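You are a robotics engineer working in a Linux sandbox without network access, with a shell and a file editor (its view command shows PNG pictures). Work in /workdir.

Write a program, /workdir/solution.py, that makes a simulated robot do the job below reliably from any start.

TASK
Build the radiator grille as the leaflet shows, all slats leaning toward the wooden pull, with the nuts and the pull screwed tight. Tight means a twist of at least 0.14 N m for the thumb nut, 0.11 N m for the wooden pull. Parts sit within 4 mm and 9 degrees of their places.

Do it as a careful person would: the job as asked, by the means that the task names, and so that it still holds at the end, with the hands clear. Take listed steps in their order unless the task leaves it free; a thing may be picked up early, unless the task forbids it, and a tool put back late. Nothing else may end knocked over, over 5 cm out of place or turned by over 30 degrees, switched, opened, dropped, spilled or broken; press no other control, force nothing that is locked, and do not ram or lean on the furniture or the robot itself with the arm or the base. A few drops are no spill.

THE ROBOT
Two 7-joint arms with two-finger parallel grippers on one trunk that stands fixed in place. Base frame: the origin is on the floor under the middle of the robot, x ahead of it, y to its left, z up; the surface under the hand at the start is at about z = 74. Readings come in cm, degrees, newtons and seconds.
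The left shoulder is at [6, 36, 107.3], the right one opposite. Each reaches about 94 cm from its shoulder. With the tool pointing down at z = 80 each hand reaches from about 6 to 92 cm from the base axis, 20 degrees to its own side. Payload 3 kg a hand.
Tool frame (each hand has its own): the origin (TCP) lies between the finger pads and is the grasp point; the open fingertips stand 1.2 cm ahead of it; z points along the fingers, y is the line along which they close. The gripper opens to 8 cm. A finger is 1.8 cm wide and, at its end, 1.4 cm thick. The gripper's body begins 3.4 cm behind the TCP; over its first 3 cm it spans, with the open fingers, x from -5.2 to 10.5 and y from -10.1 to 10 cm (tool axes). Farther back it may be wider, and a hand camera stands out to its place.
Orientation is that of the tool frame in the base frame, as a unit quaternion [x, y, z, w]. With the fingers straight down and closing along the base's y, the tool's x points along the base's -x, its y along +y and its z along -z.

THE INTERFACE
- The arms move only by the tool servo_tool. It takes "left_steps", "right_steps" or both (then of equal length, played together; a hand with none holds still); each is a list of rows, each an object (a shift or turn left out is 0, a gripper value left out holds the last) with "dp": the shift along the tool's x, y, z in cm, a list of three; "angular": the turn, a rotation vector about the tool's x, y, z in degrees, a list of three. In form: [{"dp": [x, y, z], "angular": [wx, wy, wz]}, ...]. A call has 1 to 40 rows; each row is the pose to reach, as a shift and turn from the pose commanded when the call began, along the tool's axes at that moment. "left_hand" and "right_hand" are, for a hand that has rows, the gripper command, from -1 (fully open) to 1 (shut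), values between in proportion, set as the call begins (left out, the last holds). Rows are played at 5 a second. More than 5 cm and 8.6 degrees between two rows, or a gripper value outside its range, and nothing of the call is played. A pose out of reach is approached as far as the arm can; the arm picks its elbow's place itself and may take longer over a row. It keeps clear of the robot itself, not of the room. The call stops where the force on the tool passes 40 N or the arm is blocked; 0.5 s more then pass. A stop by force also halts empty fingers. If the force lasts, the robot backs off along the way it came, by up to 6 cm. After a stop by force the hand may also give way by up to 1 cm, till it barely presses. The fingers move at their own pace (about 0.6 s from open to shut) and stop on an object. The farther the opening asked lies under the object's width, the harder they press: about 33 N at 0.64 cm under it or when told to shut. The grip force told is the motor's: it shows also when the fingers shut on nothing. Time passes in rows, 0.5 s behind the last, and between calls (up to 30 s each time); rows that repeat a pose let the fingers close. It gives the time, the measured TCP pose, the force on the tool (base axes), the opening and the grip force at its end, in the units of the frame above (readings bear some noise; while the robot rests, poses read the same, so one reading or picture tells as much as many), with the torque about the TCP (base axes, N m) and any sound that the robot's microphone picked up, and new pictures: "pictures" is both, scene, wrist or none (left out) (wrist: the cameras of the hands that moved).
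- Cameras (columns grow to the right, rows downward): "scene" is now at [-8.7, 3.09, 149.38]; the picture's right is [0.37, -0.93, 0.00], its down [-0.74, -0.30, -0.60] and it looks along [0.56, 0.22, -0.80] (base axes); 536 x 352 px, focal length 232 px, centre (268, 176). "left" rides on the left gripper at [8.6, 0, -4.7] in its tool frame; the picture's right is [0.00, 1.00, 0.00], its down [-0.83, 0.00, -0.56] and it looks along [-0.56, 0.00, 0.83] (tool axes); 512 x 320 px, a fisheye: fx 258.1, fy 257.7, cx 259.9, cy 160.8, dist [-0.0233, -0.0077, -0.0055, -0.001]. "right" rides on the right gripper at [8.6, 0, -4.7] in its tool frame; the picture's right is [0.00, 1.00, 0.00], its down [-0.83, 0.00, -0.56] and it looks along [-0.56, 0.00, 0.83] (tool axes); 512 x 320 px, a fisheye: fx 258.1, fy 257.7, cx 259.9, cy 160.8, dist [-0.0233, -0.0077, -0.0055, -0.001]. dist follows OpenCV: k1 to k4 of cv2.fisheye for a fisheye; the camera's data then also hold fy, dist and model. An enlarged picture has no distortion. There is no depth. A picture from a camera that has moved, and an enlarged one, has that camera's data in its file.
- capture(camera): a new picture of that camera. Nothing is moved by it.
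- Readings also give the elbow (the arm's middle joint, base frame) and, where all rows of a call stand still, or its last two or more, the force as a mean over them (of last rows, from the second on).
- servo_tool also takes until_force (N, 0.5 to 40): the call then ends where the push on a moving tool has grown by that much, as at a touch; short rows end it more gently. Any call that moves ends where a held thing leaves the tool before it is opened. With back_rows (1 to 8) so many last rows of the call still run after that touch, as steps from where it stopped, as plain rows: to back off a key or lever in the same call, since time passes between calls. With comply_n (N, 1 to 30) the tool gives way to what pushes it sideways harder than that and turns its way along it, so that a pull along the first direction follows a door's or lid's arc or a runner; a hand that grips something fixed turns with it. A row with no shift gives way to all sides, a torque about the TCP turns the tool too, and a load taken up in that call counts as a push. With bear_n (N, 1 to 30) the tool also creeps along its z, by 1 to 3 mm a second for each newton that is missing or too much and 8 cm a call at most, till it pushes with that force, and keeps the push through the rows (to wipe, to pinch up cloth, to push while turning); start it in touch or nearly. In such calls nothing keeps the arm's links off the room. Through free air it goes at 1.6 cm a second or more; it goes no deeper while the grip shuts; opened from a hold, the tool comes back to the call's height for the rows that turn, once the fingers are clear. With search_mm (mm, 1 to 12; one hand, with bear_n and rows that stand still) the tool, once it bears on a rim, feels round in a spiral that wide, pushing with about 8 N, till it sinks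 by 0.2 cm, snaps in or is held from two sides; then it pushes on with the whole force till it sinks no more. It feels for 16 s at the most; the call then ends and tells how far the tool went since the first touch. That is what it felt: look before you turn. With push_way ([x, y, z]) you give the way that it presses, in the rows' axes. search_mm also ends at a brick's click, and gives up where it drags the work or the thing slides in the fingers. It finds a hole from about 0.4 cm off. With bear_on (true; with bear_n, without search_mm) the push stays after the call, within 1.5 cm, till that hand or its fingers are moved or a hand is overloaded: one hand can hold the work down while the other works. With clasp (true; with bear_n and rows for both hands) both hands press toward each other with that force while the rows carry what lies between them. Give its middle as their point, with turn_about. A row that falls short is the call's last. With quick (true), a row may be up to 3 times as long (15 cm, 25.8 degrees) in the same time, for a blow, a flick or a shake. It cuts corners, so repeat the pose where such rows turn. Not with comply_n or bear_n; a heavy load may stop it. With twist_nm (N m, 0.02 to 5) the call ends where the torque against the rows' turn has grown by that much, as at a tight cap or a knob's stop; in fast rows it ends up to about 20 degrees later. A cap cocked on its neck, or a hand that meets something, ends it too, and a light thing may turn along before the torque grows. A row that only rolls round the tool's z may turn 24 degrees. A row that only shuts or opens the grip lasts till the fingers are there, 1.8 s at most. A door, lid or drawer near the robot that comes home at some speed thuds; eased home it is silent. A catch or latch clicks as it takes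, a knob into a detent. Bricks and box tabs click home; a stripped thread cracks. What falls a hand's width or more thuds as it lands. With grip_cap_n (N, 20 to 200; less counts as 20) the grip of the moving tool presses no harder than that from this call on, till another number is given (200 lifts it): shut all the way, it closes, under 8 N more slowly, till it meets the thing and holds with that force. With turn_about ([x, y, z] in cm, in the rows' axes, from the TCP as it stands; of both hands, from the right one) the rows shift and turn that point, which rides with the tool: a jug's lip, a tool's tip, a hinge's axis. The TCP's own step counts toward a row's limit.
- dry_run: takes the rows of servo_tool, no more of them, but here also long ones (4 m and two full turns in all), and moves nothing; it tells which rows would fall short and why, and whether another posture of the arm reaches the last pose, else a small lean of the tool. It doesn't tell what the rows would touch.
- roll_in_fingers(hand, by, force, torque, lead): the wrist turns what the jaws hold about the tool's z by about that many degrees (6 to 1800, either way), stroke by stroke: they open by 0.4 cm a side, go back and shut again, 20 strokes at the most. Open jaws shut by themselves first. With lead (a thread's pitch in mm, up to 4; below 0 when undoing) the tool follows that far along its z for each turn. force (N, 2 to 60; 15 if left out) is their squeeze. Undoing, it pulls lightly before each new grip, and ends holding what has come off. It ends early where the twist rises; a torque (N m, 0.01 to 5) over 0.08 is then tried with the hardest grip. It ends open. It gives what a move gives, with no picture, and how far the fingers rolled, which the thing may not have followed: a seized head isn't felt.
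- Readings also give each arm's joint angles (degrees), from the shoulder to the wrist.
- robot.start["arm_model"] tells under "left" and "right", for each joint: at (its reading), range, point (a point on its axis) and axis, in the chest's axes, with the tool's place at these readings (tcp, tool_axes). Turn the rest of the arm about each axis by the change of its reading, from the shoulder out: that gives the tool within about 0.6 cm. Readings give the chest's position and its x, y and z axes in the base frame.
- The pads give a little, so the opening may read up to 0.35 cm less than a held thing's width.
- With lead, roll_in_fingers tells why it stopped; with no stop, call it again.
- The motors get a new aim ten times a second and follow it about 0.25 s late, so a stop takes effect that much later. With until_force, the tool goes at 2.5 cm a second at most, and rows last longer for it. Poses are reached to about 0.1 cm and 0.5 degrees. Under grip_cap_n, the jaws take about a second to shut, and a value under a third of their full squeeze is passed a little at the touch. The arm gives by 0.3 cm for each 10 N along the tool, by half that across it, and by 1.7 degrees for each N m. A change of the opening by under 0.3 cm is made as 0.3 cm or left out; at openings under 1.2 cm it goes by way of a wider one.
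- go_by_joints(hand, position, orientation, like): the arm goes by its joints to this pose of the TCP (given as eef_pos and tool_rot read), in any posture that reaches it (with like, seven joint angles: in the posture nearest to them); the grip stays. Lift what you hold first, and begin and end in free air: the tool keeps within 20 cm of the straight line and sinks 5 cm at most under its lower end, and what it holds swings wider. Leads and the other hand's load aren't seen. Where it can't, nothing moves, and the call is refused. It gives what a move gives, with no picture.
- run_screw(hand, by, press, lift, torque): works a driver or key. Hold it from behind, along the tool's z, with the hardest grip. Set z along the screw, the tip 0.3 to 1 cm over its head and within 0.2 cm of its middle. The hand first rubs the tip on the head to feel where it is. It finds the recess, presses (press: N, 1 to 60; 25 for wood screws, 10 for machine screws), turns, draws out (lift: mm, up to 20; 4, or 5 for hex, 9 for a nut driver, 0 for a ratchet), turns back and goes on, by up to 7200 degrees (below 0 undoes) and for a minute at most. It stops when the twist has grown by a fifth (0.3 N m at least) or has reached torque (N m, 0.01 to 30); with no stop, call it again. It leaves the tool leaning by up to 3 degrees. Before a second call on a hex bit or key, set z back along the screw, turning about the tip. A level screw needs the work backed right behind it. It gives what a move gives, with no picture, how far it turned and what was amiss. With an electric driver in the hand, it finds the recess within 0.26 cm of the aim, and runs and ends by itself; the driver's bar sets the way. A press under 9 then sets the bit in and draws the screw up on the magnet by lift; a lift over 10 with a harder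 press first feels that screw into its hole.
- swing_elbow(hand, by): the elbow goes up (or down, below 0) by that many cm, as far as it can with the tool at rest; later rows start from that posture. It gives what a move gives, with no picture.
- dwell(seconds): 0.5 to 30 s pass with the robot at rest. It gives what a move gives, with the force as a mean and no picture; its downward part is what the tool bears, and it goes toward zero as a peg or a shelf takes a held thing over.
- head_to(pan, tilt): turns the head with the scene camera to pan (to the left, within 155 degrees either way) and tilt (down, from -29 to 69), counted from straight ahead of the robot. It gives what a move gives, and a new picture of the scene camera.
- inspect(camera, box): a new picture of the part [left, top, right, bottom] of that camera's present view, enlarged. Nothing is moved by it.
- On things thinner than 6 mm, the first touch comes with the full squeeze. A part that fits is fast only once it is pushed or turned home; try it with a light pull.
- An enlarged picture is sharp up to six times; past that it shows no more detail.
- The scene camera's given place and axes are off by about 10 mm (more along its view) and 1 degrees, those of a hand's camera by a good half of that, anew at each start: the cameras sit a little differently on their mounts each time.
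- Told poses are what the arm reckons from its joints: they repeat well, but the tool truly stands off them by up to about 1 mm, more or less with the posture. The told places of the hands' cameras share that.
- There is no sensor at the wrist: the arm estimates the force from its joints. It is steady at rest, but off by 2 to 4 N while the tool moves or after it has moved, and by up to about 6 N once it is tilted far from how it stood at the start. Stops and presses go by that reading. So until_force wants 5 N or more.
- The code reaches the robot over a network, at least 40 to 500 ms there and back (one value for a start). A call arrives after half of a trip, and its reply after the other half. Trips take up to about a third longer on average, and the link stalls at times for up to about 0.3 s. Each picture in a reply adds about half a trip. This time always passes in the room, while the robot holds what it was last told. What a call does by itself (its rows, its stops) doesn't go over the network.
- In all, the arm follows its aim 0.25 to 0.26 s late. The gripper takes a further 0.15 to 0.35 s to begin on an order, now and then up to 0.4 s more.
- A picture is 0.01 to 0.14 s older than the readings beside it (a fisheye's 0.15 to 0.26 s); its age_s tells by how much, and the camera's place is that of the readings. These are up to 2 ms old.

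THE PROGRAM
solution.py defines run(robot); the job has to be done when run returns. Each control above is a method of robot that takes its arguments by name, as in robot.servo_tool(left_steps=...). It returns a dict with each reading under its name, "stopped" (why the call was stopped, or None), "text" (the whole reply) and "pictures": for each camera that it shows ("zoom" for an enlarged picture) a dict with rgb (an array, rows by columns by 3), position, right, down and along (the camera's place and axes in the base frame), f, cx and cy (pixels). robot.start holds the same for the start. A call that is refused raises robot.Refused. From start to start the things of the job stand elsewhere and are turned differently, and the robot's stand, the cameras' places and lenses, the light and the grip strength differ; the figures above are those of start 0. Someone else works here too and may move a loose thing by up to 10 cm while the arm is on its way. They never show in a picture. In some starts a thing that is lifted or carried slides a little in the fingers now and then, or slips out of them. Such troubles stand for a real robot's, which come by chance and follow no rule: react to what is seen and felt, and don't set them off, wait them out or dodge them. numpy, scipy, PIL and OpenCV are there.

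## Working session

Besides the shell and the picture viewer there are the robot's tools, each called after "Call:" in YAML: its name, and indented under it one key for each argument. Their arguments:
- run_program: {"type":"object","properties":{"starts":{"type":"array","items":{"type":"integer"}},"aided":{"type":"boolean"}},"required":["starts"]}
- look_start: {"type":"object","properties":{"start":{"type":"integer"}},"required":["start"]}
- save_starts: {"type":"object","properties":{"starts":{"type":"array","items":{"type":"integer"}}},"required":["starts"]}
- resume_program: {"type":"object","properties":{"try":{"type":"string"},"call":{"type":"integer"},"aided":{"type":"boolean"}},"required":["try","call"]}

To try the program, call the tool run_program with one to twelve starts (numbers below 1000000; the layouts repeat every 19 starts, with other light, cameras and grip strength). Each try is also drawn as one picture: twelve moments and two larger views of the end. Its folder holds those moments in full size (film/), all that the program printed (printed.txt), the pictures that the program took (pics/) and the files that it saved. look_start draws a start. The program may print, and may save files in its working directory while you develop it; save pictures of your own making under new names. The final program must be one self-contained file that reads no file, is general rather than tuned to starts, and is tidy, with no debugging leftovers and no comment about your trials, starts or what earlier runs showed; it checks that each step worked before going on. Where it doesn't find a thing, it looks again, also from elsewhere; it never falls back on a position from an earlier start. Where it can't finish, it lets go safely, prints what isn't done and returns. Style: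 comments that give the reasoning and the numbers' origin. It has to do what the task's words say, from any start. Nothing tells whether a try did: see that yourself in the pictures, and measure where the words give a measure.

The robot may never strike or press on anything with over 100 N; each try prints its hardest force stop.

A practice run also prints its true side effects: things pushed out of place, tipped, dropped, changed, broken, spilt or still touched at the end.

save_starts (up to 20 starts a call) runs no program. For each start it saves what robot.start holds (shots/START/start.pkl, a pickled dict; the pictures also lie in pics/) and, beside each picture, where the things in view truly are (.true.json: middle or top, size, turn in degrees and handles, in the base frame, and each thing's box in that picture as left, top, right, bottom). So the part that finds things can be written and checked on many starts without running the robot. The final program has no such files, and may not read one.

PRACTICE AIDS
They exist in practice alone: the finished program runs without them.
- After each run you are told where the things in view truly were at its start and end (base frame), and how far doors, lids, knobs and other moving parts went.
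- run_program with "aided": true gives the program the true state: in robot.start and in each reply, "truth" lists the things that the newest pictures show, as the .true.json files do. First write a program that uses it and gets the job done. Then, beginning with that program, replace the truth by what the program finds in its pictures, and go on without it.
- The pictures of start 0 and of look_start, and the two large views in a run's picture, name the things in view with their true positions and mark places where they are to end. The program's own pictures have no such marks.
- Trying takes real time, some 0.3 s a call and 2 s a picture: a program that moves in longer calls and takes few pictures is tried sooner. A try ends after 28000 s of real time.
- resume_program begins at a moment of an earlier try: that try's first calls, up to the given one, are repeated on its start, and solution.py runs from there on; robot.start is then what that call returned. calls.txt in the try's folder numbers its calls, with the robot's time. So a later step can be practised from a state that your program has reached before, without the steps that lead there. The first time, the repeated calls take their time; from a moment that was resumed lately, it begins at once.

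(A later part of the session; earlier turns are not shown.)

View /workdir/out/a.png

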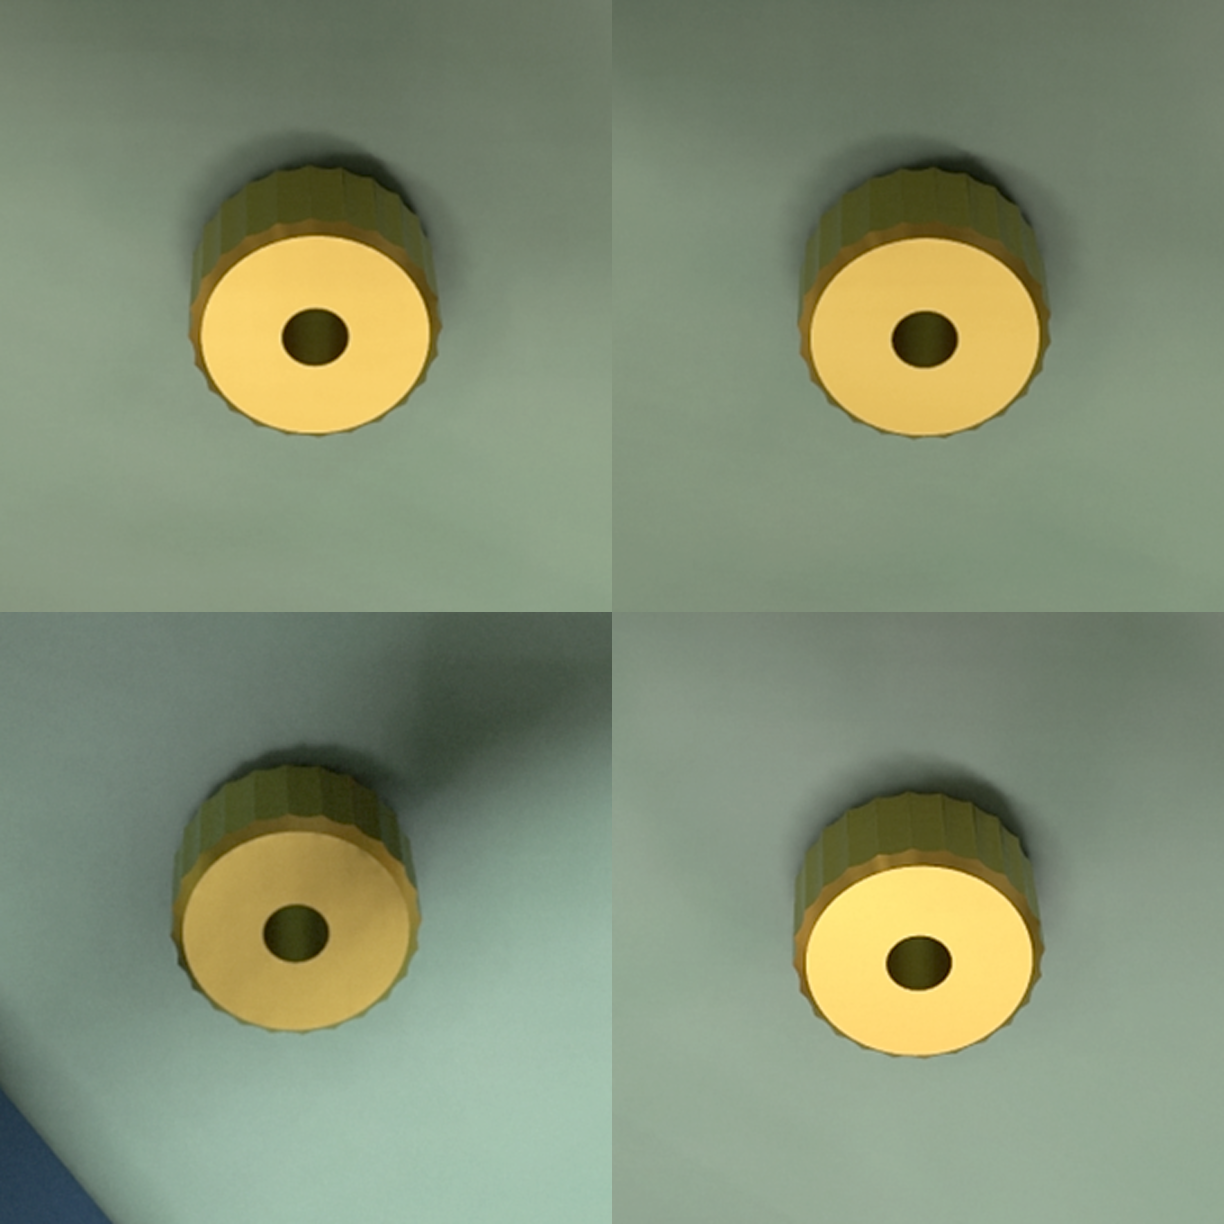

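```bash
cd /workdir/dev; wc -l src/*.py; cat src/00_head.py src/10_geometry.py src/15_parts.py
```

```text
    16 src/00_head.py
   233 src/10_geometry.py
   162 src/15_parts.py
   240 src/20_vision.py
   194 src/25_find.py
   214 src/27_hunt.py
    85 src/30_arm.py
   325 src/35_body.py
   322 src/40_bench.py
   347 src/50_skills.py
   313 src/60_fitter.py
    20 src/90_debug.py
  2471 total
from contextlib import suppress
from functools import cached_property, partial
from itertools import combinations, islice, product

import cv2
import numpy as np
from scipy.ndimage import maximum_filter, uniform_filter1d
from scipy.optimize import least_squares, linear_sum_assignment
from scipy.spatial import ConvexHull, KDTree
from scipy.spatial.transform import Rotation

import pickle  #DBG
np.set_printoptions(precision=2, suppress=True, linewidth=170)  #DBG
def log(*a):  #DBG
    for name in ("log.txt", "trace.txt"):  #DBG
        with open(name, "a") as f: print(*[round(float(x), 2) if isinstance(x, (float, np.floating)) else x for x in a], file=f)  #DBG
# ----------------------------------------------------------------------------------------------
# Poses
# ----------------------------------------------------------------------------------------------

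X, Y, Z = np.eye(3)
DOWN = np.diag([-1.0, 1.0, -1.0])  # the tool pointing down and closing along the base's y


def turn(axis, degrees):
    """The rotation matrix for a turn about a unit axis."""
    return Rotation.from_rotvec(np.radians(degrees) * np.asarray(axis, float)).as_matrix()


def unit(v):
    return v / np.maximum(np.linalg.norm(v, axis=-1, keepdims=True), 1e-12)


def wrap(degrees, period=360.0):
    return (degrees + period / 2) % period - period / 2


def heading(v):
    return np.degrees(np.arctan2(v[1], v[0]))


def least(choices):
    """Of tuples that begin with a cost, the cheapest."""
    return min(choices, key=lambda choice: choice[0])


class Pose:
    """A rigid placement: rotation matrix R and position p. a @ b is b given in a's axes."""

    def __init__(self, p=(0, 0, 0), R=np.eye(3)):
        self.p, self.R = np.array(p, float), np.array(R, float)

    def __matmul__(self, other):
        return Pose(self.at(other.p), self.R @ other.R)

    def inverse(self):
        return Pose(-self.R.T @ self.p, self.R.T)

    def at(self, points):
        """Points given in this pose's axes, in the parent's axes."""
        return np.asarray(points, float) @ self.R.T + self.p

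    def local(self, points):
        return (np.asarray(points, float) - self.p) @ self.R

    def shifted(self, by):
        """Shifted along the parent's axes."""
        return Pose(self.p + by, self.R)

    def stepped(self, step):
        """Shifted by step[:3] and turned by the rotation vector step[3:] (radians), in its own axes."""
        return self @ Pose(step[:3], Rotation.from_rotvec(step[3:]).as_matrix())

    def moved(self, x=0.0, y=0.0, z=0.0):
        """Shifted along its own axes."""
        return self @ Pose((x, y, z))

    def turned(self, axis, degrees):
        """Turned about one of its own axes."""
        return self @ Pose(R=turn(axis, degrees))

    def step_to(self, other):
        return np.r_[self.local(other.p), Rotation.from_matrix(self.R.T @ other.R).as_rotvec()]

    def apart(self, other):
        """Distance (cm) and angle (degrees) between two poses."""
        step = self.step_to(other)
        return np.linalg.norm(step[:3]), np.degrees(np.linalg.norm(step[3:]))

    @property
    def yaw(self):
        return heading(self.R[:, 0])


def flat(x, y, z, yaw=0.0):
    return Pose((x, y, z), turn(Z, yaw))


# ----------------------------------------------------------------------------------------------
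# Shapes: what a camera can see of a part (its edges) and what the part hides (convex solids)
# ----------------------------------------------------------------------------------------------

class Shape:
    def __init__(self):
        self.points = np.zeros((0, 3))     # samples along the edges
        self.tangents = np.zeros((0, 3))
        self.faces = np.zeros((0, 2, 3))   # on a round surface: the normals on both sides, else zeros
        self.solids = []                   # each as rows (normal, offset) of its bounding planes
        self.corners = []                  # the corners of each solid

    @cached_property
    def bounds(self):
        corners = np.vstack(self.corners)
        return corners.min(0), corners.max(0)

    @cached_property
    def middle(self):
        return np.mean(self.bounds, 0)

    def along(self, shares):
        """Points on the middle line of its longest way, at these shares of its length from the middle."""
        low, high = self.bounds
        return self.middle + np.outer(shares, np.diag(high - low)[(high - low).argmax()])

    @cached_property
    def spine(self):
        return self.along(np.linspace(-0.45, 0.45, 19))

    @cached_property
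    def skin(self):
        """Its edge samples, and points on its faces so close together that no fingertip fits between them."""
        points = []
        for a, b, c in np.vstack([corners[ConvexHull(corners).simplices] for corners in self.corners]):
            count = int(np.linalg.norm([b - a, c - a, c - b], axis=1).max()) + 1
            shares = np.array([pair for pair in product(range(count + 1), repeat=2) if sum(pair) <= count]) / count
            points.append(a + shares @ [b - a, c - a])
        points = np.vstack(points)
        return np.vstack([self.points, points[np.unique((points / 0.8).round(), axis=0, return_index=True)[1]]])

    def _add(self, points, tangents, faces=0.0):
        self.points = np.vstack([self.points, points])
        self.tangents = np.vstack([self.tangents, np.broadcast_to(tangents, points.shape)])
        self.faces = np.vstack([self.faces, np.broadcast_to(faces, (len(points), 2, 3))])

    def line(self, a, b, spacing=0.5, faces=0.0):
        a, b = np.array(a, float), np.array(b, float)
        count = max(1, round(np.linalg.norm(b - a) / spacing))
        self._add(a + np.outer((np.arange(count) + 0.5) / count, b - a), unit(b - a), faces)

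    def outline(self, corners, spacing=0.5):
        for a, b in zip(corners, [*corners[1:], corners[0]]):
            self.line(a, b, spacing)

    def circle(self, centre, radius, count=20):
        angles = np.arange(count) * 2 * np.pi / count
        out = np.c_[np.cos(angles), np.sin(angles), np.zeros(count)]
        self._add(np.asarray(centre) + radius * out, np.cross(Z, out))

    def solid(self, corners):
        self.corners.append(np.array(corners, float))
        self.solids.append(np.unique(ConvexHull(corners).equations.round(6), axis=0))

    def block(self, xs, ys, zs):
        self.solid([(x, y, z) for x in xs for y in ys for z in zs])

    def box(self, xs, ys, zs):
        """A block with all its edges."""
        self.block(xs, ys, zs)
        for a, b in combinations(self.corners[-1], 2):
            if np.count_nonzero(a - b) == 1:
                self.line(a, b)

    def lathe(self, foot, profile, spacing=0.25, sides=32):
        """A round solid on an upright axis; profile lists (radius, height). Its contour depends on the view."""
        angles = np.arange(sides) * 2 * np.pi / sides
        out = np.c_[np.cos(angles), np.sin(angles), np.zeros(sides)]
        rings = [np.asarray(foot) + radius * out + height * Z for radius, height in profile]
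        for low, high in zip(rings, rings[1:]):
            normals = unit(np.cross(np.roll(low, -1, 0) - low, high - low))
            for k in range(sides):
                self.line(low[k], high[k], spacing, normals[[k - 1, k]])
            self.solid(np.vstack([low[::2], high[::2]]))


class Thing:
    """A shape at a pose in the base frame."""

    def __init__(self, name, shape, pose):
        self.name, self.shape, self.pose = name, shape, pose

    @property
    def middle(self):
        return self.pose.at(self.shape.middle)

    @property
    def spine(self):
        return self.pose.at(self.shape.spine)

    @property
    def skin(self):
        return self.pose.at(self.shape.skin)

    def distance(self, points):
        """About how far points are from a thing of one solid, erring on the near side; inside it, minus the depth."""
        planes, = self.shape.solids
        beyond = self.pose.local(points) @ planes[:, :3].T + planes[:, 3]
        return np.linalg.norm(beyond.clip(0), axis=-1) + beyond.max(-1).clip(None, 0)

    def hides(self, points, eye):
        """Which of the points lie behind (or inside) this thing, seen from the eye."""
        points, eye = self.pose.local(points), self.pose.local(eye)
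        hidden, rays = np.zeros(len(points), bool), unit(points - eye)
        for planes, corners in zip(self.shape.solids, self.shape.corners):
            towards = unit(corners - eye)  # rays outside the cone round the solid's corners can be passed over
            middle = unit(towards.sum(0))
            cone = (towards @ middle).min()
            near = (rays @ middle >= (cone if cone > 0 else -1)) & ~hidden
            if not near.any():
                continue
            # The solid is shrunk by 0.2 mm so that it doesn't hide its own front edges.
            out_at_point = points[near] @ planes[:, :3].T + planes[:, 3] + 0.02
            rise = eye @ planes[:, :3].T + planes[:, 3] + 0.02 - out_at_point
            cut = -out_at_point / np.where(np.abs(rise) < 1e-9, 1e-9, rise)
            enter = np.where(rise <= -1e-9, cut, 0).max(1).clip(0)
            leave = np.where(rise > -1e-9, cut, 1).min(1).clip(None, 1)
            hidden[near] = enter < leave
        return hidden


class Balls:
    """Spheres that stand for a part of the robot."""

    def __init__(self, centres, radii):
        self.centres, self.radii = np.array(centres, float), np.array(radii, float)

    def hides(self, points, eye):
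        rays, towards = points - eye, self.centres - eye
        along = (rays @ towards.T / (rays ** 2).sum(1)[:, None]).clip(0, 1)
        return (np.linalg.norm(along[..., None] * rays[:, None] - towards, axis=2) < self.radii).any(1)

    def gaps(self, centres, radii):
        """The distance from each of the given spheres to the nearest of these."""
        return (np.linalg.norm(centres[..., None, :] - self.centres, axis=-1) - self.radii).min(-1) - radii


def box_distance(points, low, high):
    """Distance from points to a box along the axes; inside it, minus the depth."""
    beyond = np.maximum(low - points, points - high)
    return np.linalg.norm(beyond.clip(0), axis=-1) + beyond.max(-1).clip(None, 0)
# ----------------------------------------------------------------------------------------------
# The kit, in cm, as measured in enlarged pictures. Each part's origin is the middle of its
# underside, with x along its length. The frame's +x points to the pull, a rail's the way it leans.
# ----------------------------------------------------------------------------------------------

TABLE = 74.0                      # the work surface, from the robot's description
STUD_X, STUD_Y, STUD_TOP = 16.2, 7.4, 6.2
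PULL_STUD_X, PULL_STUD_TOP = 16.7, 2.55
FRAME_BED = 1.4                   # the face that the rails lie on
BAR_HALF_LENGTH, BAR_HALF_WIDTH, BAR_HOLE = 17.5, 1.1, 0.4
RAIL_HEIGHT, STRIP_HEIGHT = 3.0, 0.8
STRIP_REST = 1.2                  # the strips wait on a stand this high
SLOTS, SLOT_PITCH, LEAN = 11, 2.6, 30.0
SLAT_HALF_LENGTH, SLAT_HALF_THICKNESS, SLAT_HEIGHT = 8.5, 0.3, 2.4
SLAT_REST, RACK_PITCH = 0.6, 3.0  # the slats wait on edge in a rack, this far above the table and apart
NUT_RADIUS, NUT_HEIGHT = 1.1, 1.2
PULL_PROFILE = [(1.1, 0), (1.1, 1.3), (0.81, 2.05), (0.81, 2.87), (1.4, 3.3), (1.4, 4.4), (1.13, 4.66)]
PULL_HEIGHT = 4.66
PULL_SLOPE = 5.2                  # degrees; lying down, the pull rests on the rims of its foot and its head
THREAD_MM = 1.0
LEAFLET_LEAN = 25.0


def slot_middle(k, height):
    """Where the middle line of slot k (0 is farthest from the pull) is at a height above the rail's underside."""
    return (k - SLOTS // 2) * SLOT_PITCH + (height - 1.8) * np.tan(np.radians(LEAN))


def frame_shape():
    shape = Shape()
    # The boards' edges are rounded, so their contours show a little inside the true corners.
    length, low, bed = 18.48, 0.08, FRAME_BED - 0.02
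    for z in (low, bed):
        shape.outline([(14.73, 5.52, z), (-14.73, 5.52, z), (-14.73, -5.52, z), (14.73, -5.52, z)], 0.6)
    shape.outline([(length, 10, low), (-length, 10, low), (-length, -10, low), (length, -10, low)], 0.6)
    lip = [(8.67, bed), (8.67, 2.68), (8.99, 2.99), (10, 2.99), (10, low)]
    for side in (-1, 1):
        shape.block((-length, length), (side * 5.52, side * 10), (low, bed))
        shape.block((side * 14.73, side * length), (-10, 10), (low, bed))
        shape.solid([(x, side * y, z) for x in (-length, length) for y, z in lip])
        shape.line((side * length, -8.67, bed), (side * length, 8.67, bed), 0.4)
        for y, z in (lip[0], lip[1], lip[3]):
            shape.line((-length, side * y, z), (length, side * y, z), 0.6)
        for end in (-1, 1):
            for (y0, z0), (y1, z1) in zip(lip, lip[1:]):
                shape.line((end * length, side * y0, z0), (end * length, side * y1, z1), 0.4)
            shape.lathe((end * STUD_X, side * STUD_Y, 0), [(0.29, 3.0), (0.29, STUD_TOP - 0.1)], 0.4, 16)
    shape.lathe((PULL_STUD_X, 0, 0), [(0.29, FRAME_BED + 0.1), (0.29, PULL_STUD_TOP - 0.1)], 0.3, 16)
    return shape


def bar_holes(shape, height):
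    for end in (-1, 1):
        shape.circle((end * STUD_X, 0, height), BAR_HOLE)


def rail_shape():
    shape = Shape()
    length, width, top, floor, half = BAR_HALF_LENGTH, BAR_HALF_WIDTH, RAIL_HEIGHT, 0.6, 0.41
    profile, teeth = [(-length, 0), (-length, top)], []
    wall = [(-length, floor), (-length, top)]
    for k in range(SLOTS):
        over = [(slot_middle(k, 2.8) - half, top), (slot_middle(k, 2.8) - half, 2.8),
                (slot_middle(k, floor) - half, floor)]
        teeth.append(wall + over)
        wall = [(slot_middle(k, floor) + half, floor), (slot_middle(k, 2.77) + half, 2.77),
                (slot_middle(k, 2.77) + half + 0.29, top)]
        profile += over + wall
    profile += [(length, top), (length, 0)]
    for tooth in [*teeth, wall + [(length, top), (length, floor)]]:
        shape.solid([(x, y, z) for x, z in tooth for y in (-width, width)])
    shape.block((-length, length), (-width, width), (0, floor))
    for y in (-width, width):
        shape.outline([(x, y, z) for x, z in profile], 0.6)
    for x, z in profile:
        if z in (0, top):
            shape.line((x, -width, z), (x, width, z), 0.45)
    bar_holes(shape, top)
    return shape


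def strip_shape():
    shape = Shape()
    length, width = BAR_HALF_LENGTH, BAR_HALF_WIDTH - 0.01
    shape.block((-length, length), (-width, width), (0, STRIP_HEIGHT))
    for z in (0, STRIP_HEIGHT):
        for side in (-1, 1):
            shape.line((-length, side * width, z), (length, side * width, z), 0.6)
            shape.line((side * length, -width, z), (side * length, width, z), 0.25)
    bar_holes(shape, STRIP_HEIGHT)
    return shape


def slat_shape():
    shape = Shape()
    length, half, top, bevel = SLAT_HALF_LENGTH, SLAT_HALF_THICKNESS, SLAT_HEIGHT, 0.1
    section = [(half, bevel), (half, top - bevel), (half - bevel, top), (bevel - half, top),
               (-half, top - bevel), (-half, bevel), (bevel - half, 0), (half - bevel, 0)]
    shape.solid([(x, y, z) for x in (-length, length) for y, z in section])
    for side in (-1, 1):
        for z in (bevel / 2, top - bevel / 2):  # a bevel is half lit, so the edge shows about its middle
            shape.line((-length, side * half, z), (length, side * half, z), 0.5)
        for z in (0, top):
            shape.line((side * length, bevel - half, z), (side * length, half - bevel, z), 0.07)
        for y in (-half, half):
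            shape.line((side * length, y, bevel), (side * length, y, top - bevel), 0.3)
    return shape


def nut_shape():
    shape = Shape()
    shape.lathe((0, 0, 0), [(NUT_RADIUS, 0.1), (NUT_RADIUS, NUT_HEIGHT - 0.1)], 0.15)
    shape.lathe((0, 0, 0), [(1.0, NUT_HEIGHT - 0.11), (1.0, NUT_HEIGHT)], 1.0)
    shape.circle((0, 0, NUT_HEIGHT), 0.3, 24)
    for z in (0.1, NUT_HEIGHT - 0.1):
        shape.circle((0, 0, z), NUT_RADIUS, 40)
    return shape


def pull_shape():
    shape = Shape()
    shape.lathe((0, 0, 0), PULL_PROFILE, 0.15)
    for radius, z in (PULL_PROFILE[0], *PULL_PROFILE[4:]):
        shape.circle((0, 0, z), radius, 32)
    shape.circle((0, 0, 0), 0.3, 10)
    return shape


def leaflet_shape():
    """An A3 sheet that leans back over a flat base; its origin is the middle of its foot, x points behind it."""
    shape = Shape()
    shape.block((0, 0.5), (-21, 21), (0, 29.7))
    shape.outline([(0, -21, 0), (0, 21, 0), (0, 21, 29.7), (0, -21, 29.7)], 1.0)
    return shape


def stand_shape():
    shape = Shape()
    shape.box((-9.3, 9.3), (-0.7, 0.7), (0, 0.4))
    for end in (-1, 1):
        shape.box((end * 9.3, end * 10.7), (-4.2, 4.2), (0, STRIP_REST))
    return shape


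def rack_shape():
    shape = Shape()
    shape.block((-5, 5), (-16.5, 16.5), (0, SLAT_REST))
    grooves = (np.arange(SLOTS) - SLOTS // 2) * RACK_PITCH
    for ys in zip([-16.5, *(grooves + 0.36)], [*(grooves - 0.36), 16.5]):
        shape.box((-5, 5), ys, (0, 1.4))
    return shape


SHAPES = {"frame": frame_shape(), "rail": rail_shape(), "strip": strip_shape(), "slat": slat_shape(),
          "nut": nut_shape(), "pull": pull_shape(), "leaflet": leaflet_shape(),
          "stand": stand_shape(), "rack": rack_shape()}


def part(name, pose):
    return Thing(name, SHAPES[name], pose)
```

```bash
cd /workdir/dev; cat src/50_skills.py
```

```text
# ----------------------------------------------------------------------------------------------
# Where the parts go, and how they can be held
# ----------------------------------------------------------------------------------------------

def slat_seat(k):
    middle = Pose((slot_middle(k, 1.74), 0, FRAME_BED + 1.74), turn(Y, LEAN))  # its lower corner on the slot's floor
    return middle.turned(Z, 90).moved(z=-SLAT_HEIGHT / 2)


# The places in the frame, in the leaflet's order. The slats go in from the end far from the pull.
SEATS = {"rail": [flat(0, side * STUD_Y, FRAME_BED) for side in (-1, 1)],
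         "slat": [slat_seat(k) for k in range(SLOTS)],
         "strip": [flat(0, side * STUD_Y, FRAME_BED + RAIL_HEIGHT) for side in (-1, 1)],
         "nut": [flat(end * STUD_X, side * STUD_Y, FRAME_BED + RAIL_HEIGHT + STRIP_HEIGHT)
                 for end in (-1, 1) for side in (-1, 1)],
         "pull": [flat(PULL_STUD_X, 0, FRAME_BED)]}


def symmetry(name, step, flips):
    """The turns that leave a part as it was: about its z by steps, and upside down."""
    middle = SHAPES[name].middle
    return [Pose(middle).turned(X, flip).turned(Z, yaw).moved(*-middle) for flip in flips for yaw in range(0, 360, step)]


SYMMETRY = {"rail": [Pose()], "strip": symmetry("strip", 180, (0, 180)), "slat": symmetry("slat", 180, (0, 180)),
            "nut": symmetry("nut", 30, (0, 180)), "pull": symmetry("pull", 30, [0])}


class Grip:
    """A tool pose in a part's axes, and the part's width there; a width of 0 is a press with the shut fingers.

    With then, the other hand takes over by that grip. The toll counts against a grip when one is chosen.
    A part that lies askew may turn in the jaws, down to its narrowest.
    """

    def __init__(self, pose, width, then=None, toll=0.0, narrowest=None):
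        self.pose, self.width, self.then, self.toll = pose, width, then, toll
        self.narrowest, self.opening = min(narrowest or width, width), width + 0.8 if width else 0.0


def from_above(x, height, yaw=0.0):
    return flat(x, 0, height, yaw) @ Pose(R=DOWN)


# The grips by which parts are fitted. The fingertips stay clear of what is under or beside the part in its
# seat. A rail is held by a tooth; slat and strip so that an end shows in the hand's camera, and a slide with it.
# A slat's second, higher grip clears one that has fallen flat beside it.
GRIPS = {"rail": [Grip(from_above(-0.9, RAIL_HEIGHT, yaw), 2.2) for yaw in (0, 180)],
         "slat": [Grip(from_above(-1, SLAT_HEIGHT), 0.6), Grip(from_above(-1, SLAT_HEIGHT + 0.5), 0.6, toll=2)],
         "strip": [Grip(from_above(-9, TIP + 0.15), 2.2)],
         "nut": [Grip(from_above(0, TIP + 0.15), 2.2)],
         "pull": [Grip(from_above(0, 4.5, 180), 2.8)]}


def from_the_side(name, bite, side=1):
    """A grip on a bar that lies on its side, 8 cm along from its first grip, with the fingers bite cm over it."""
    _, half_width, height = SHAPES[name].bounds[1]
    then = GRIPS[name][0]
    pose = Pose((then.pose.p[0] + 8, side * (half_width + TIP - bite), height / 2), turn(X, side * 90))
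    return Grip(pose, height, then, toll=4 * max(0, 1 - bite))


# A part that lies the wrong way up is taken by one hand and handed to the other, a rail on its back twice.
# The cameras point away from each other, which leaves about 1.5 cm between the hands.
TURNING_GRIPS = {"rail": [from_the_side("rail", 1.6), from_the_side("rail", 1.6, -1),
                          Grip(flat(-0.9, 0, 0.3, 180), 2.2, from_the_side("rail", 1.6))],
                 "slat": [from_the_side("slat", 1.0), from_the_side("slat", 0.45)],
                 "strip": [from_the_side("strip", 1.6), from_the_side("strip", 0.9)],
                 "nut": [],
                 "pull": [Grip(LYING_PULL.inverse() @ from_above(0.85 - PULL_HEIGHT / 2, TIP + 0.2), 2.2, *GRIPS["pull"])]}

TILTS = (0, 12, -15, 24, 35, 45, 53)  # above 0 lifts the camera; beyond these, camera or body would touch the bench


def askew(tilt, lean=0.0):
    """The hand pointing down, then tilted about the line of its fingers, and leaning so as to lift one of them."""
    return from_above(0, 0).turned(Y, tilt).turned(X, lean)


def fingertips(opening):
    """The corners of each finger's end, in the tool's axes; the first two are those of its pad."""
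    return np.array([[(x, side * (opening / 2 + y), TIP) for y in (0, 1.4) for x in (-0.9, 0.9)] for side in (-1, 1)])


def footings(thing):
    """Level poses at places along a part, each with a toll and, in its axes, the part's top 2 cm between the pads."""
    axis = thing.pose.R[:, 0 if thing.name in BARS else 2]
    shares = {"nut": [0], "pull": [-0.35, 0.35]}.get(thing.name, [0, -0.2, 0.2, -0.35, 0.35])
    for place, yaw in product(thing.pose.at(thing.shape.along(shares)), range(0, 360, 15 if abs(axis[2]) > 0.95 else 90)):
        spot = flat(*place, heading(axis) + yaw)
        slab = spot.local(thing.skin)
        slab = slab[(np.abs(slab[:, :2]) < (0.9, 4.5)).all(1)]
        yield 0.4 * np.linalg.norm(place - thing.middle), spot, slab[slab[:, 2] > slab[:, 2].max() - 2]


def makeshifts(thing):
    """Grips for a part however it lies, by which to bring it to a free spot; failing those, presses to drag it by."""
    narrowest = np.ptp(thing.shape.bounds, axis=0).min()
    for toll, spot, slab in footings(thing):
        spot, (_, right, _), (_, left, top) = thing.pose.inverse() @ spot, slab.min(0), slab.max(0)
        width, crest = left - right, slab[slab[:, 2] > top - 0.15].mean(0)
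        # The pads have to reach down to the widest part. A nut that is held by its faces can't be laid flat.
        bites = [bite for bite in (1.8, 1.4, 1.0, 0.7, 0.45)
                 if width < 6 and np.ptp(slab[slab[:, 2] > top - bite + 0.2, 1]) > width - 0.15]
        toll += 5 * (thing.name == "nut" and width < 2)
        for tilt, lean in product(TILTS, (0, -10, 10, -20, 20)):
            hand, more = askew(tilt, lean), toll + abs(tilt) / 15 + abs(lean) / 4
            higher_tip = hand.at(fingertips(width)[:, :2])[..., 2].min(1).max()
            for bite in bites if abs(lean) < 15 else ():
                pose = spot @ hand.shifted((0, (left + right) / 2, top - bite - higher_tip))
                yield Grip(pose, width, toll=10 + more + 2 * (1.8 - bite), narrowest=narrowest)
            tips = hand.at(np.vstack(fingertips(0)))
            yield Grip(spot @ hand.shifted(crest - tips[tips[:, 2] < tips[:, 2].min() + 0.1].mean(0)), 0, toll=24 + more)


def unrest(name, R):
    """By how many degrees a part that is turned like this is off a way of lying from which it can be fitted."""
    if name in BARS:
        return abs(np.degrees(np.arcsin(R[2, 0])))
    tip = np.degrees(np.arccos(R[2, 2].clip(-1, 1)))
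    return min(tip, abs(tip - (180 if name == "nut" else 90 - PULL_SLOPE)))


# ----------------------------------------------------------------------------------------------
# Getting a part into the right hand
# ----------------------------------------------------------------------------------------------

TOUCH = 7.0     # N; the force reading is off by up to 4 N while the tool moves
CRAMPED = 20.0  # the effort of a pose that is taken only where there is no other
# A part shifts along the pads and turns about the line between them. Across them it only seems to, by the
# camera's own error, which then applies to the frame in the same picture too.
IN_HAND = np.array([0.5, 0.3, 0.3, 0.005, 0.05, 0.01])
SLIDES = [Pose(), *(Pose((x, 0, z), turn(Y, tilt)) for x, z, tilt in product((-0.25, 0.25), (-0.2, 0.2), (-3, 3)))]


class Handler:
    def __init__(self, robot):
        self.body = Body(robot)
        self.bench = Bench(self.body)
        self.piece = None  # the part that is being worked on
        self.spoilt = []   # tool poses at which a grip has failed or a drag has been tried

    def effort(self, arm, thing, pose, grip):
        """How awkward it is to take a thing, or let it go, at a pose; infinite where it can't be done."""
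        tool = pose @ grip.pose
        if tool.R[2, 2] > -0.55:  # if the hand leans farther, the wrist is down among the things on the bench
            return np.inf
        room = self.bench.clearance(tool, grip.opening, [thing])
        if room < -0.3:  # the hand's boxes are about that much larger than the hand
            return np.inf
        failures = sum(np.less(tool.apart(tried), (0.8, 12)).all() for tried in self.spoilt)
        return arm.plan([above(tool), tool])[1] + 10 * max(0, 0.5 - room) + CRAMPED * (room < 0) + grip.toll + 8 * failures

    def easiest(self, arm, thing, pose, grip):
        """Of the poses that are as good as this one for the thing, the (effort, pose) that suits the arm best."""
        return least((self.effort(arm, thing, pose @ same, grip), pose @ same) for same in SYMMETRY[thing.name])

    def choose(self, things, seats):
        """Shares the things out among the seats, and returns the easiest pair as (thing, way).

        The way is (effort, arm, grip, the thing's pose, its place); its effort is infinite where no hand reaches both.
        """
        frame, ways = self.bench.frame.pose, [[(np.inf,)] * len(seats) for _ in things]
        for arm, grip in product(self.body.arms, GRIPS[things[0].name]):
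            takes = [self.easiest(arm, thing, thing.pose, grip) for thing in things]
            puts = [self.easiest(arm, things[0], frame @ seat, grip) for seat in seats]
            for (i, (take, pose)), (k, (put, place)) in product(enumerate(takes), enumerate(puts)):
                ways[i][k] = least([ways[i][k], (take + put, arm, grip, pose, place)])
        pairs = zip(*linear_sum_assignment([[min(way[0], 200) for way in row] for row in ways]))
        return min(((things[i], ways[i][k]) for i, k in pairs), key=lambda pair: pair[1][0])

    def fetch(self, name, seats):
        """Gets a part into a hand that can fit it in one of the seats. Returns that arm and the seat."""
        frame = self.bench.frame
        for leg in range(6):
            if not self.bench.waiting(name):
                self.piece = part(name, Pose(MIDDLE))
                self.bench.search(name)
            things = self.bench.uppermost(name)
            self.piece, (effort, *way) = self.choose(things, seats)
            if effort < (np.inf if leg else CRAMPED):
                arm, grip, self.piece.pose, place = way
                log("choose", arm.side, name, self.piece.pose.p, round((self.piece.pose @ grip.pose).yaw), "place", place.p, round((place @ grip.pose).yaw), "cost", effort)  #DBG
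                seat = frame.pose.inverse() @ place
                self.take(arm, self.piece, grip)
                return arm, seat
            effort, self.piece, *way = least(self.any_way(thing) for thing in things)
            if effort == np.inf:
                raise Trouble(f"no hand can get at the {name}")
            arm, grip, self.piece.pose = way
            log("somehow", arm.side, name, self.piece.middle, "up", self.piece.pose.R[2], "tool z", (self.piece.pose @ grip.pose).R[:, 2], "width", grip.width, "then", grip.then is not None, "toll", grip.toll, "cost", effort)  #DBG
            if grip.width:
                self.take(arm, self.piece, grip)
                while arm.grip.then:
                    arm = self.hand_over(arm)
                if arm.grip in GRIPS[name]:
                    effort, place = least(self.easiest(arm, self.piece, frame.pose @ seat, arm.grip) for seat in seats)
                    if effort < np.inf:
                        return arm, frame.pose.inverse() @ place
                self.set_down(arm)
            else:
                self.drag(arm, self.piece, grip)
            if grip not in GRIPS[name]:
                self.bench.seek(self.piece)
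        raise Trouble(f"no hand reaches both the {name} and its place")

    def any_way(self, thing):
        """For a part that has to be turned, freed or passed to the other arm: (effort, it, arm, grip, its pose)."""
        options = [(grip, thing.pose @ same) for grip in GRIPS[thing.name] + TURNING_GRIPS[thing.name]
                   for same in SYMMETRY[thing.name]] + [(grip, thing.pose) for grip in makeshifts(thing)]
        best, way_out = (np.inf, thing), self.bench.way_out(thing)
        for (grip, pose), arm in product(sorted(options, key=lambda option: option[0].toll), self.body.arms):
            if best[0] < grip.toll + 3 * (grip.toll > 5):  # no easier one is to come
                break
            effort = self.effort(arm, thing, pose, grip)
            if effort < best[0] and not grip.width:
                effort = max(effort, self.effort(arm, thing, pose.shifted(way_out), grip))
            best = least([best, (effort, thing, arm, grip, pose)])
        return best

    def approach(self, arm, thing, grip):
        """Brings the fingers close over a part, and looks from there and on the way where just it lies."""
        arm.other.park()
        arm.travel(above(thing.pose @ grip.pose).moved(x=2), thing.pose @ grip.pose)
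        arm.set_opening(grip.opening)
        self.sight(thing, arm.look(corners_of([thing], 2)), ON_TABLE, 0.6)
        arm.slide((thing.pose @ grip.pose).moved(z=-2.5))
        self.sight(thing, arm.look(), ON_TABLE / 30, 0.3)
        self.spoilt.append(thing.pose @ grip.pose)

    def sight(self, thing, view, spread, doubt):
        if not self.bench.refit([view], thing, spread, doubt):
            raise Trouble(f"the {thing.name} isn't where it was seen")

    def take(self, arm, thing, grip):
        self.approach(arm, thing, grip)
        if arm.feel(thing.pose @ grip.pose, TOUCH) > 0.3:
            raise Trouble(f"the fingers met something on the way down to the {thing.name}")
        self.grasp(arm, thing, grip)
        self.spoilt.pop()
        arm.rise()
        self.check_load(arm)

    def drag(self, arm, thing, grip):
        """Presses on a part with the shut fingers, which cling better than the bench, and draws it into the open."""
        way = self.bench.way_out(thing)
        self.approach(arm, thing, grip)
        arm.slide((thing.pose @ grip.pose).shifted(0.7 * Z))
        arm.feel((thing.pose @ grip.pose).shifted(-0.5 * Z), TOUCH, 0.15)
        arm.servo([arm.aim.shifted(way * share - 0.15 * Z) for share in np.linspace(0, 1, 14)])  # that makes 5 N
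        log("  dragged", way, arm.force)  #DBG
        thing.pose = thing.pose.shifted(way)
        arm.slide(arm.aim.shifted(Z), 0.5)

    def grasp(self, arm, thing, grip, leeway=0.15):
        arm.set_opening(0)
        if not self.holds(arm, grip, leeway):
            raise Trouble(f"the fingers shut to {arm.opening} cm, which isn't the {thing.name}'s width")
        arm.load, arm.grip, arm.hold = thing, grip, arm.pose.inverse() @ thing.pose

    @staticmethod
    def holds(arm, grip, leeway=0.15):
        return grip.narrowest - 0.45 < arm.opening < grip.width + leeway  # the pads give, so it reads a little less

    def check_load(self, arm):
        if not self.holds(arm, arm.grip):
            raise Trouble(f"the fingers stand at {arm.opening} cm: the {arm.load.name} isn't held as it was")

    def look_at_load(self, arm, grille=False):
        """Sees how the part sits in the fingers; with the grille in the same picture, the camera's errors cancel."""
        view, thing = arm.look(), arm.load
        self.check_load(arm)
        before, held = self.bench.frame.pose, arm.hold  #DBG
        share = best_fit([view], thing, [arm.pose @ slide @ arm.hold for slide in SLIDES], IN_HAND, [], arm.pose)
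        if share < MATCH:
            raise Trouble(f"the {thing.name} has shifted in the fingers")
        arm.hold = arm.pose.inverse() @ thing.pose
        shares = fit([view], [self.bench.grille()], self.bench.things, reaches=ROUGH) if grille else [1]
        log("  load", share, shares[0], "frame moved", (self.bench.frame.pose.p - before.p)[:2], self.bench.frame.pose.yaw - before.yaw, "slid", arm.hold.p - held.p, np.degrees(Rotation.from_matrix(arm.hold.R @ held.R.T).as_rotvec()))  #DBG
        if shares[0] < MATCH:
            raise Trouble("the frame isn't where it was seen")

    def let_go(self, arm):
        arm.load = None
        arm.set_opening(arm.grip.opening)
        arm.slide(arm.aim.moved(z=-3))

    def hand_over(self, giver):
        """The hands meet in a V over the middle of the bench. Returns the arm that has the part afterwards."""
        taker, thing, grip = giver.other, giver.load, giver.grip.then
        tools = giver.grip.pose, grip.pose
        level = Rotation.align_vectors([-Z], [unit(tools[0].R[:, 2] + tools[1].R[:, 2])])[0].as_matrix()
        choices = [(np.inf,)]
        for x, yaw in product((46, 54), range(0, 360, 20)):
            pose = flat(x, 0, CARRY + 2, yaw) @ Pose(R=level)
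            giving, give = giver.plan([pose @ tools[0]])
            taking, take = taker.plan([(pose @ tools[1]).moved(z=-9), pose @ tools[1]])
            if give + take < np.inf:
                gap = giver.balls(giving).gaps(taker.balls(taking).centres[Chain.ARM], Chain.RADII[Chain.ARM]).min()
                choices.append((give + take + max(0, 12 - gap), pose))
        effort, *pose = least(choices)
        if effort == np.inf:
            raise Trouble("the hands can't meet")
        log("hand over", pose[0].p, "cost", effort)  #DBG
        giver.travel(pose[0] @ tools[0])
        taker.set_opening(grip.opening + (thing.name in BARS))  # a bar may have sagged in the giver's fingers
        taker.travel((thing.pose @ grip.pose).moved(z=-9), thing.pose @ grip.pose)
        self.look_at_load(giver)
        goal = thing.pose @ grip.pose
        taker.slide(goal.moved(z=-3.5))
        if taker.feel(goal, TOUCH) > 0.3:
            raise Trouble(f"the {taker.side} hand met something on its way to the {thing.name}")
        self.grasp(taker, thing, grip, leeway=0.8)  # the part can't turn flat to the pads till the giver lets go
        self.let_go(giver)
        giver.slide(giver.aim.moved(z=-6))
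        giver.park()
        self.check_load(taker)
        return taker

    def set_down(self, arm):
        """Lays the load on a free spot of the bench, if possible one where either hand can take it."""
        thing, held, choices = arm.load, Grip(arm.hold.inverse(), arm.grip.width), [(np.inf,)]
        # The hand's tilt levels a bar; it tips a nut on its rim, or the pull on its head, so far that they fall over.
        hand = min(map(askew, range(min(TILTS), max(TILTS) + 1)), key=lambda hand: unrest(thing.name, hand.R @ arm.hold.R))
        rest = part(thing.name, hand @ arm.hold)
        lowest = min(rest.skin[:, 2].min(), hand.at(fingertips(held.opening))[..., 2].min() - 0.2)
        for pose in islice(self.bench.free_spots(thing, rest.pose.shifted(-np.r_[rest.middle[:2], lowest])), 0, 700, 7):
            effort, lying = self.effort(arm, thing, pose, held), settled(part(thing.name, pose))
            if effort < np.inf:
                effort += sum(min(20, *(self.easiest(either, thing, lying, grip)[0] for grip in
                                        GRIPS[thing.name] + TURNING_GRIPS[thing.name])) for either in self.body.arms)
                choices.append((effort, pose, lying))
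            if least(choices)[0] < 8 + len(choices) / 2:
                break
        effort, *way = least(choices)
        if effort == np.inf:
            raise Trouble(f"there is no free spot for the {thing.name}")
        goal = way[0] @ held.pose
        log("set down", thing.name, way[0].p, way[0].yaw, "tool z", goal.R[:, 2], "cost", effort, len(choices))  #DBG
        arm.other.park()
        arm.travel(above(goal), goal)
        arm.slide(goal.shifted(2 * Z))
        arm.feel(goal.shifted(-0.3 * Z), TOUCH, 0.3)
        self.let_go(arm)
        thing.pose = way[1]
```

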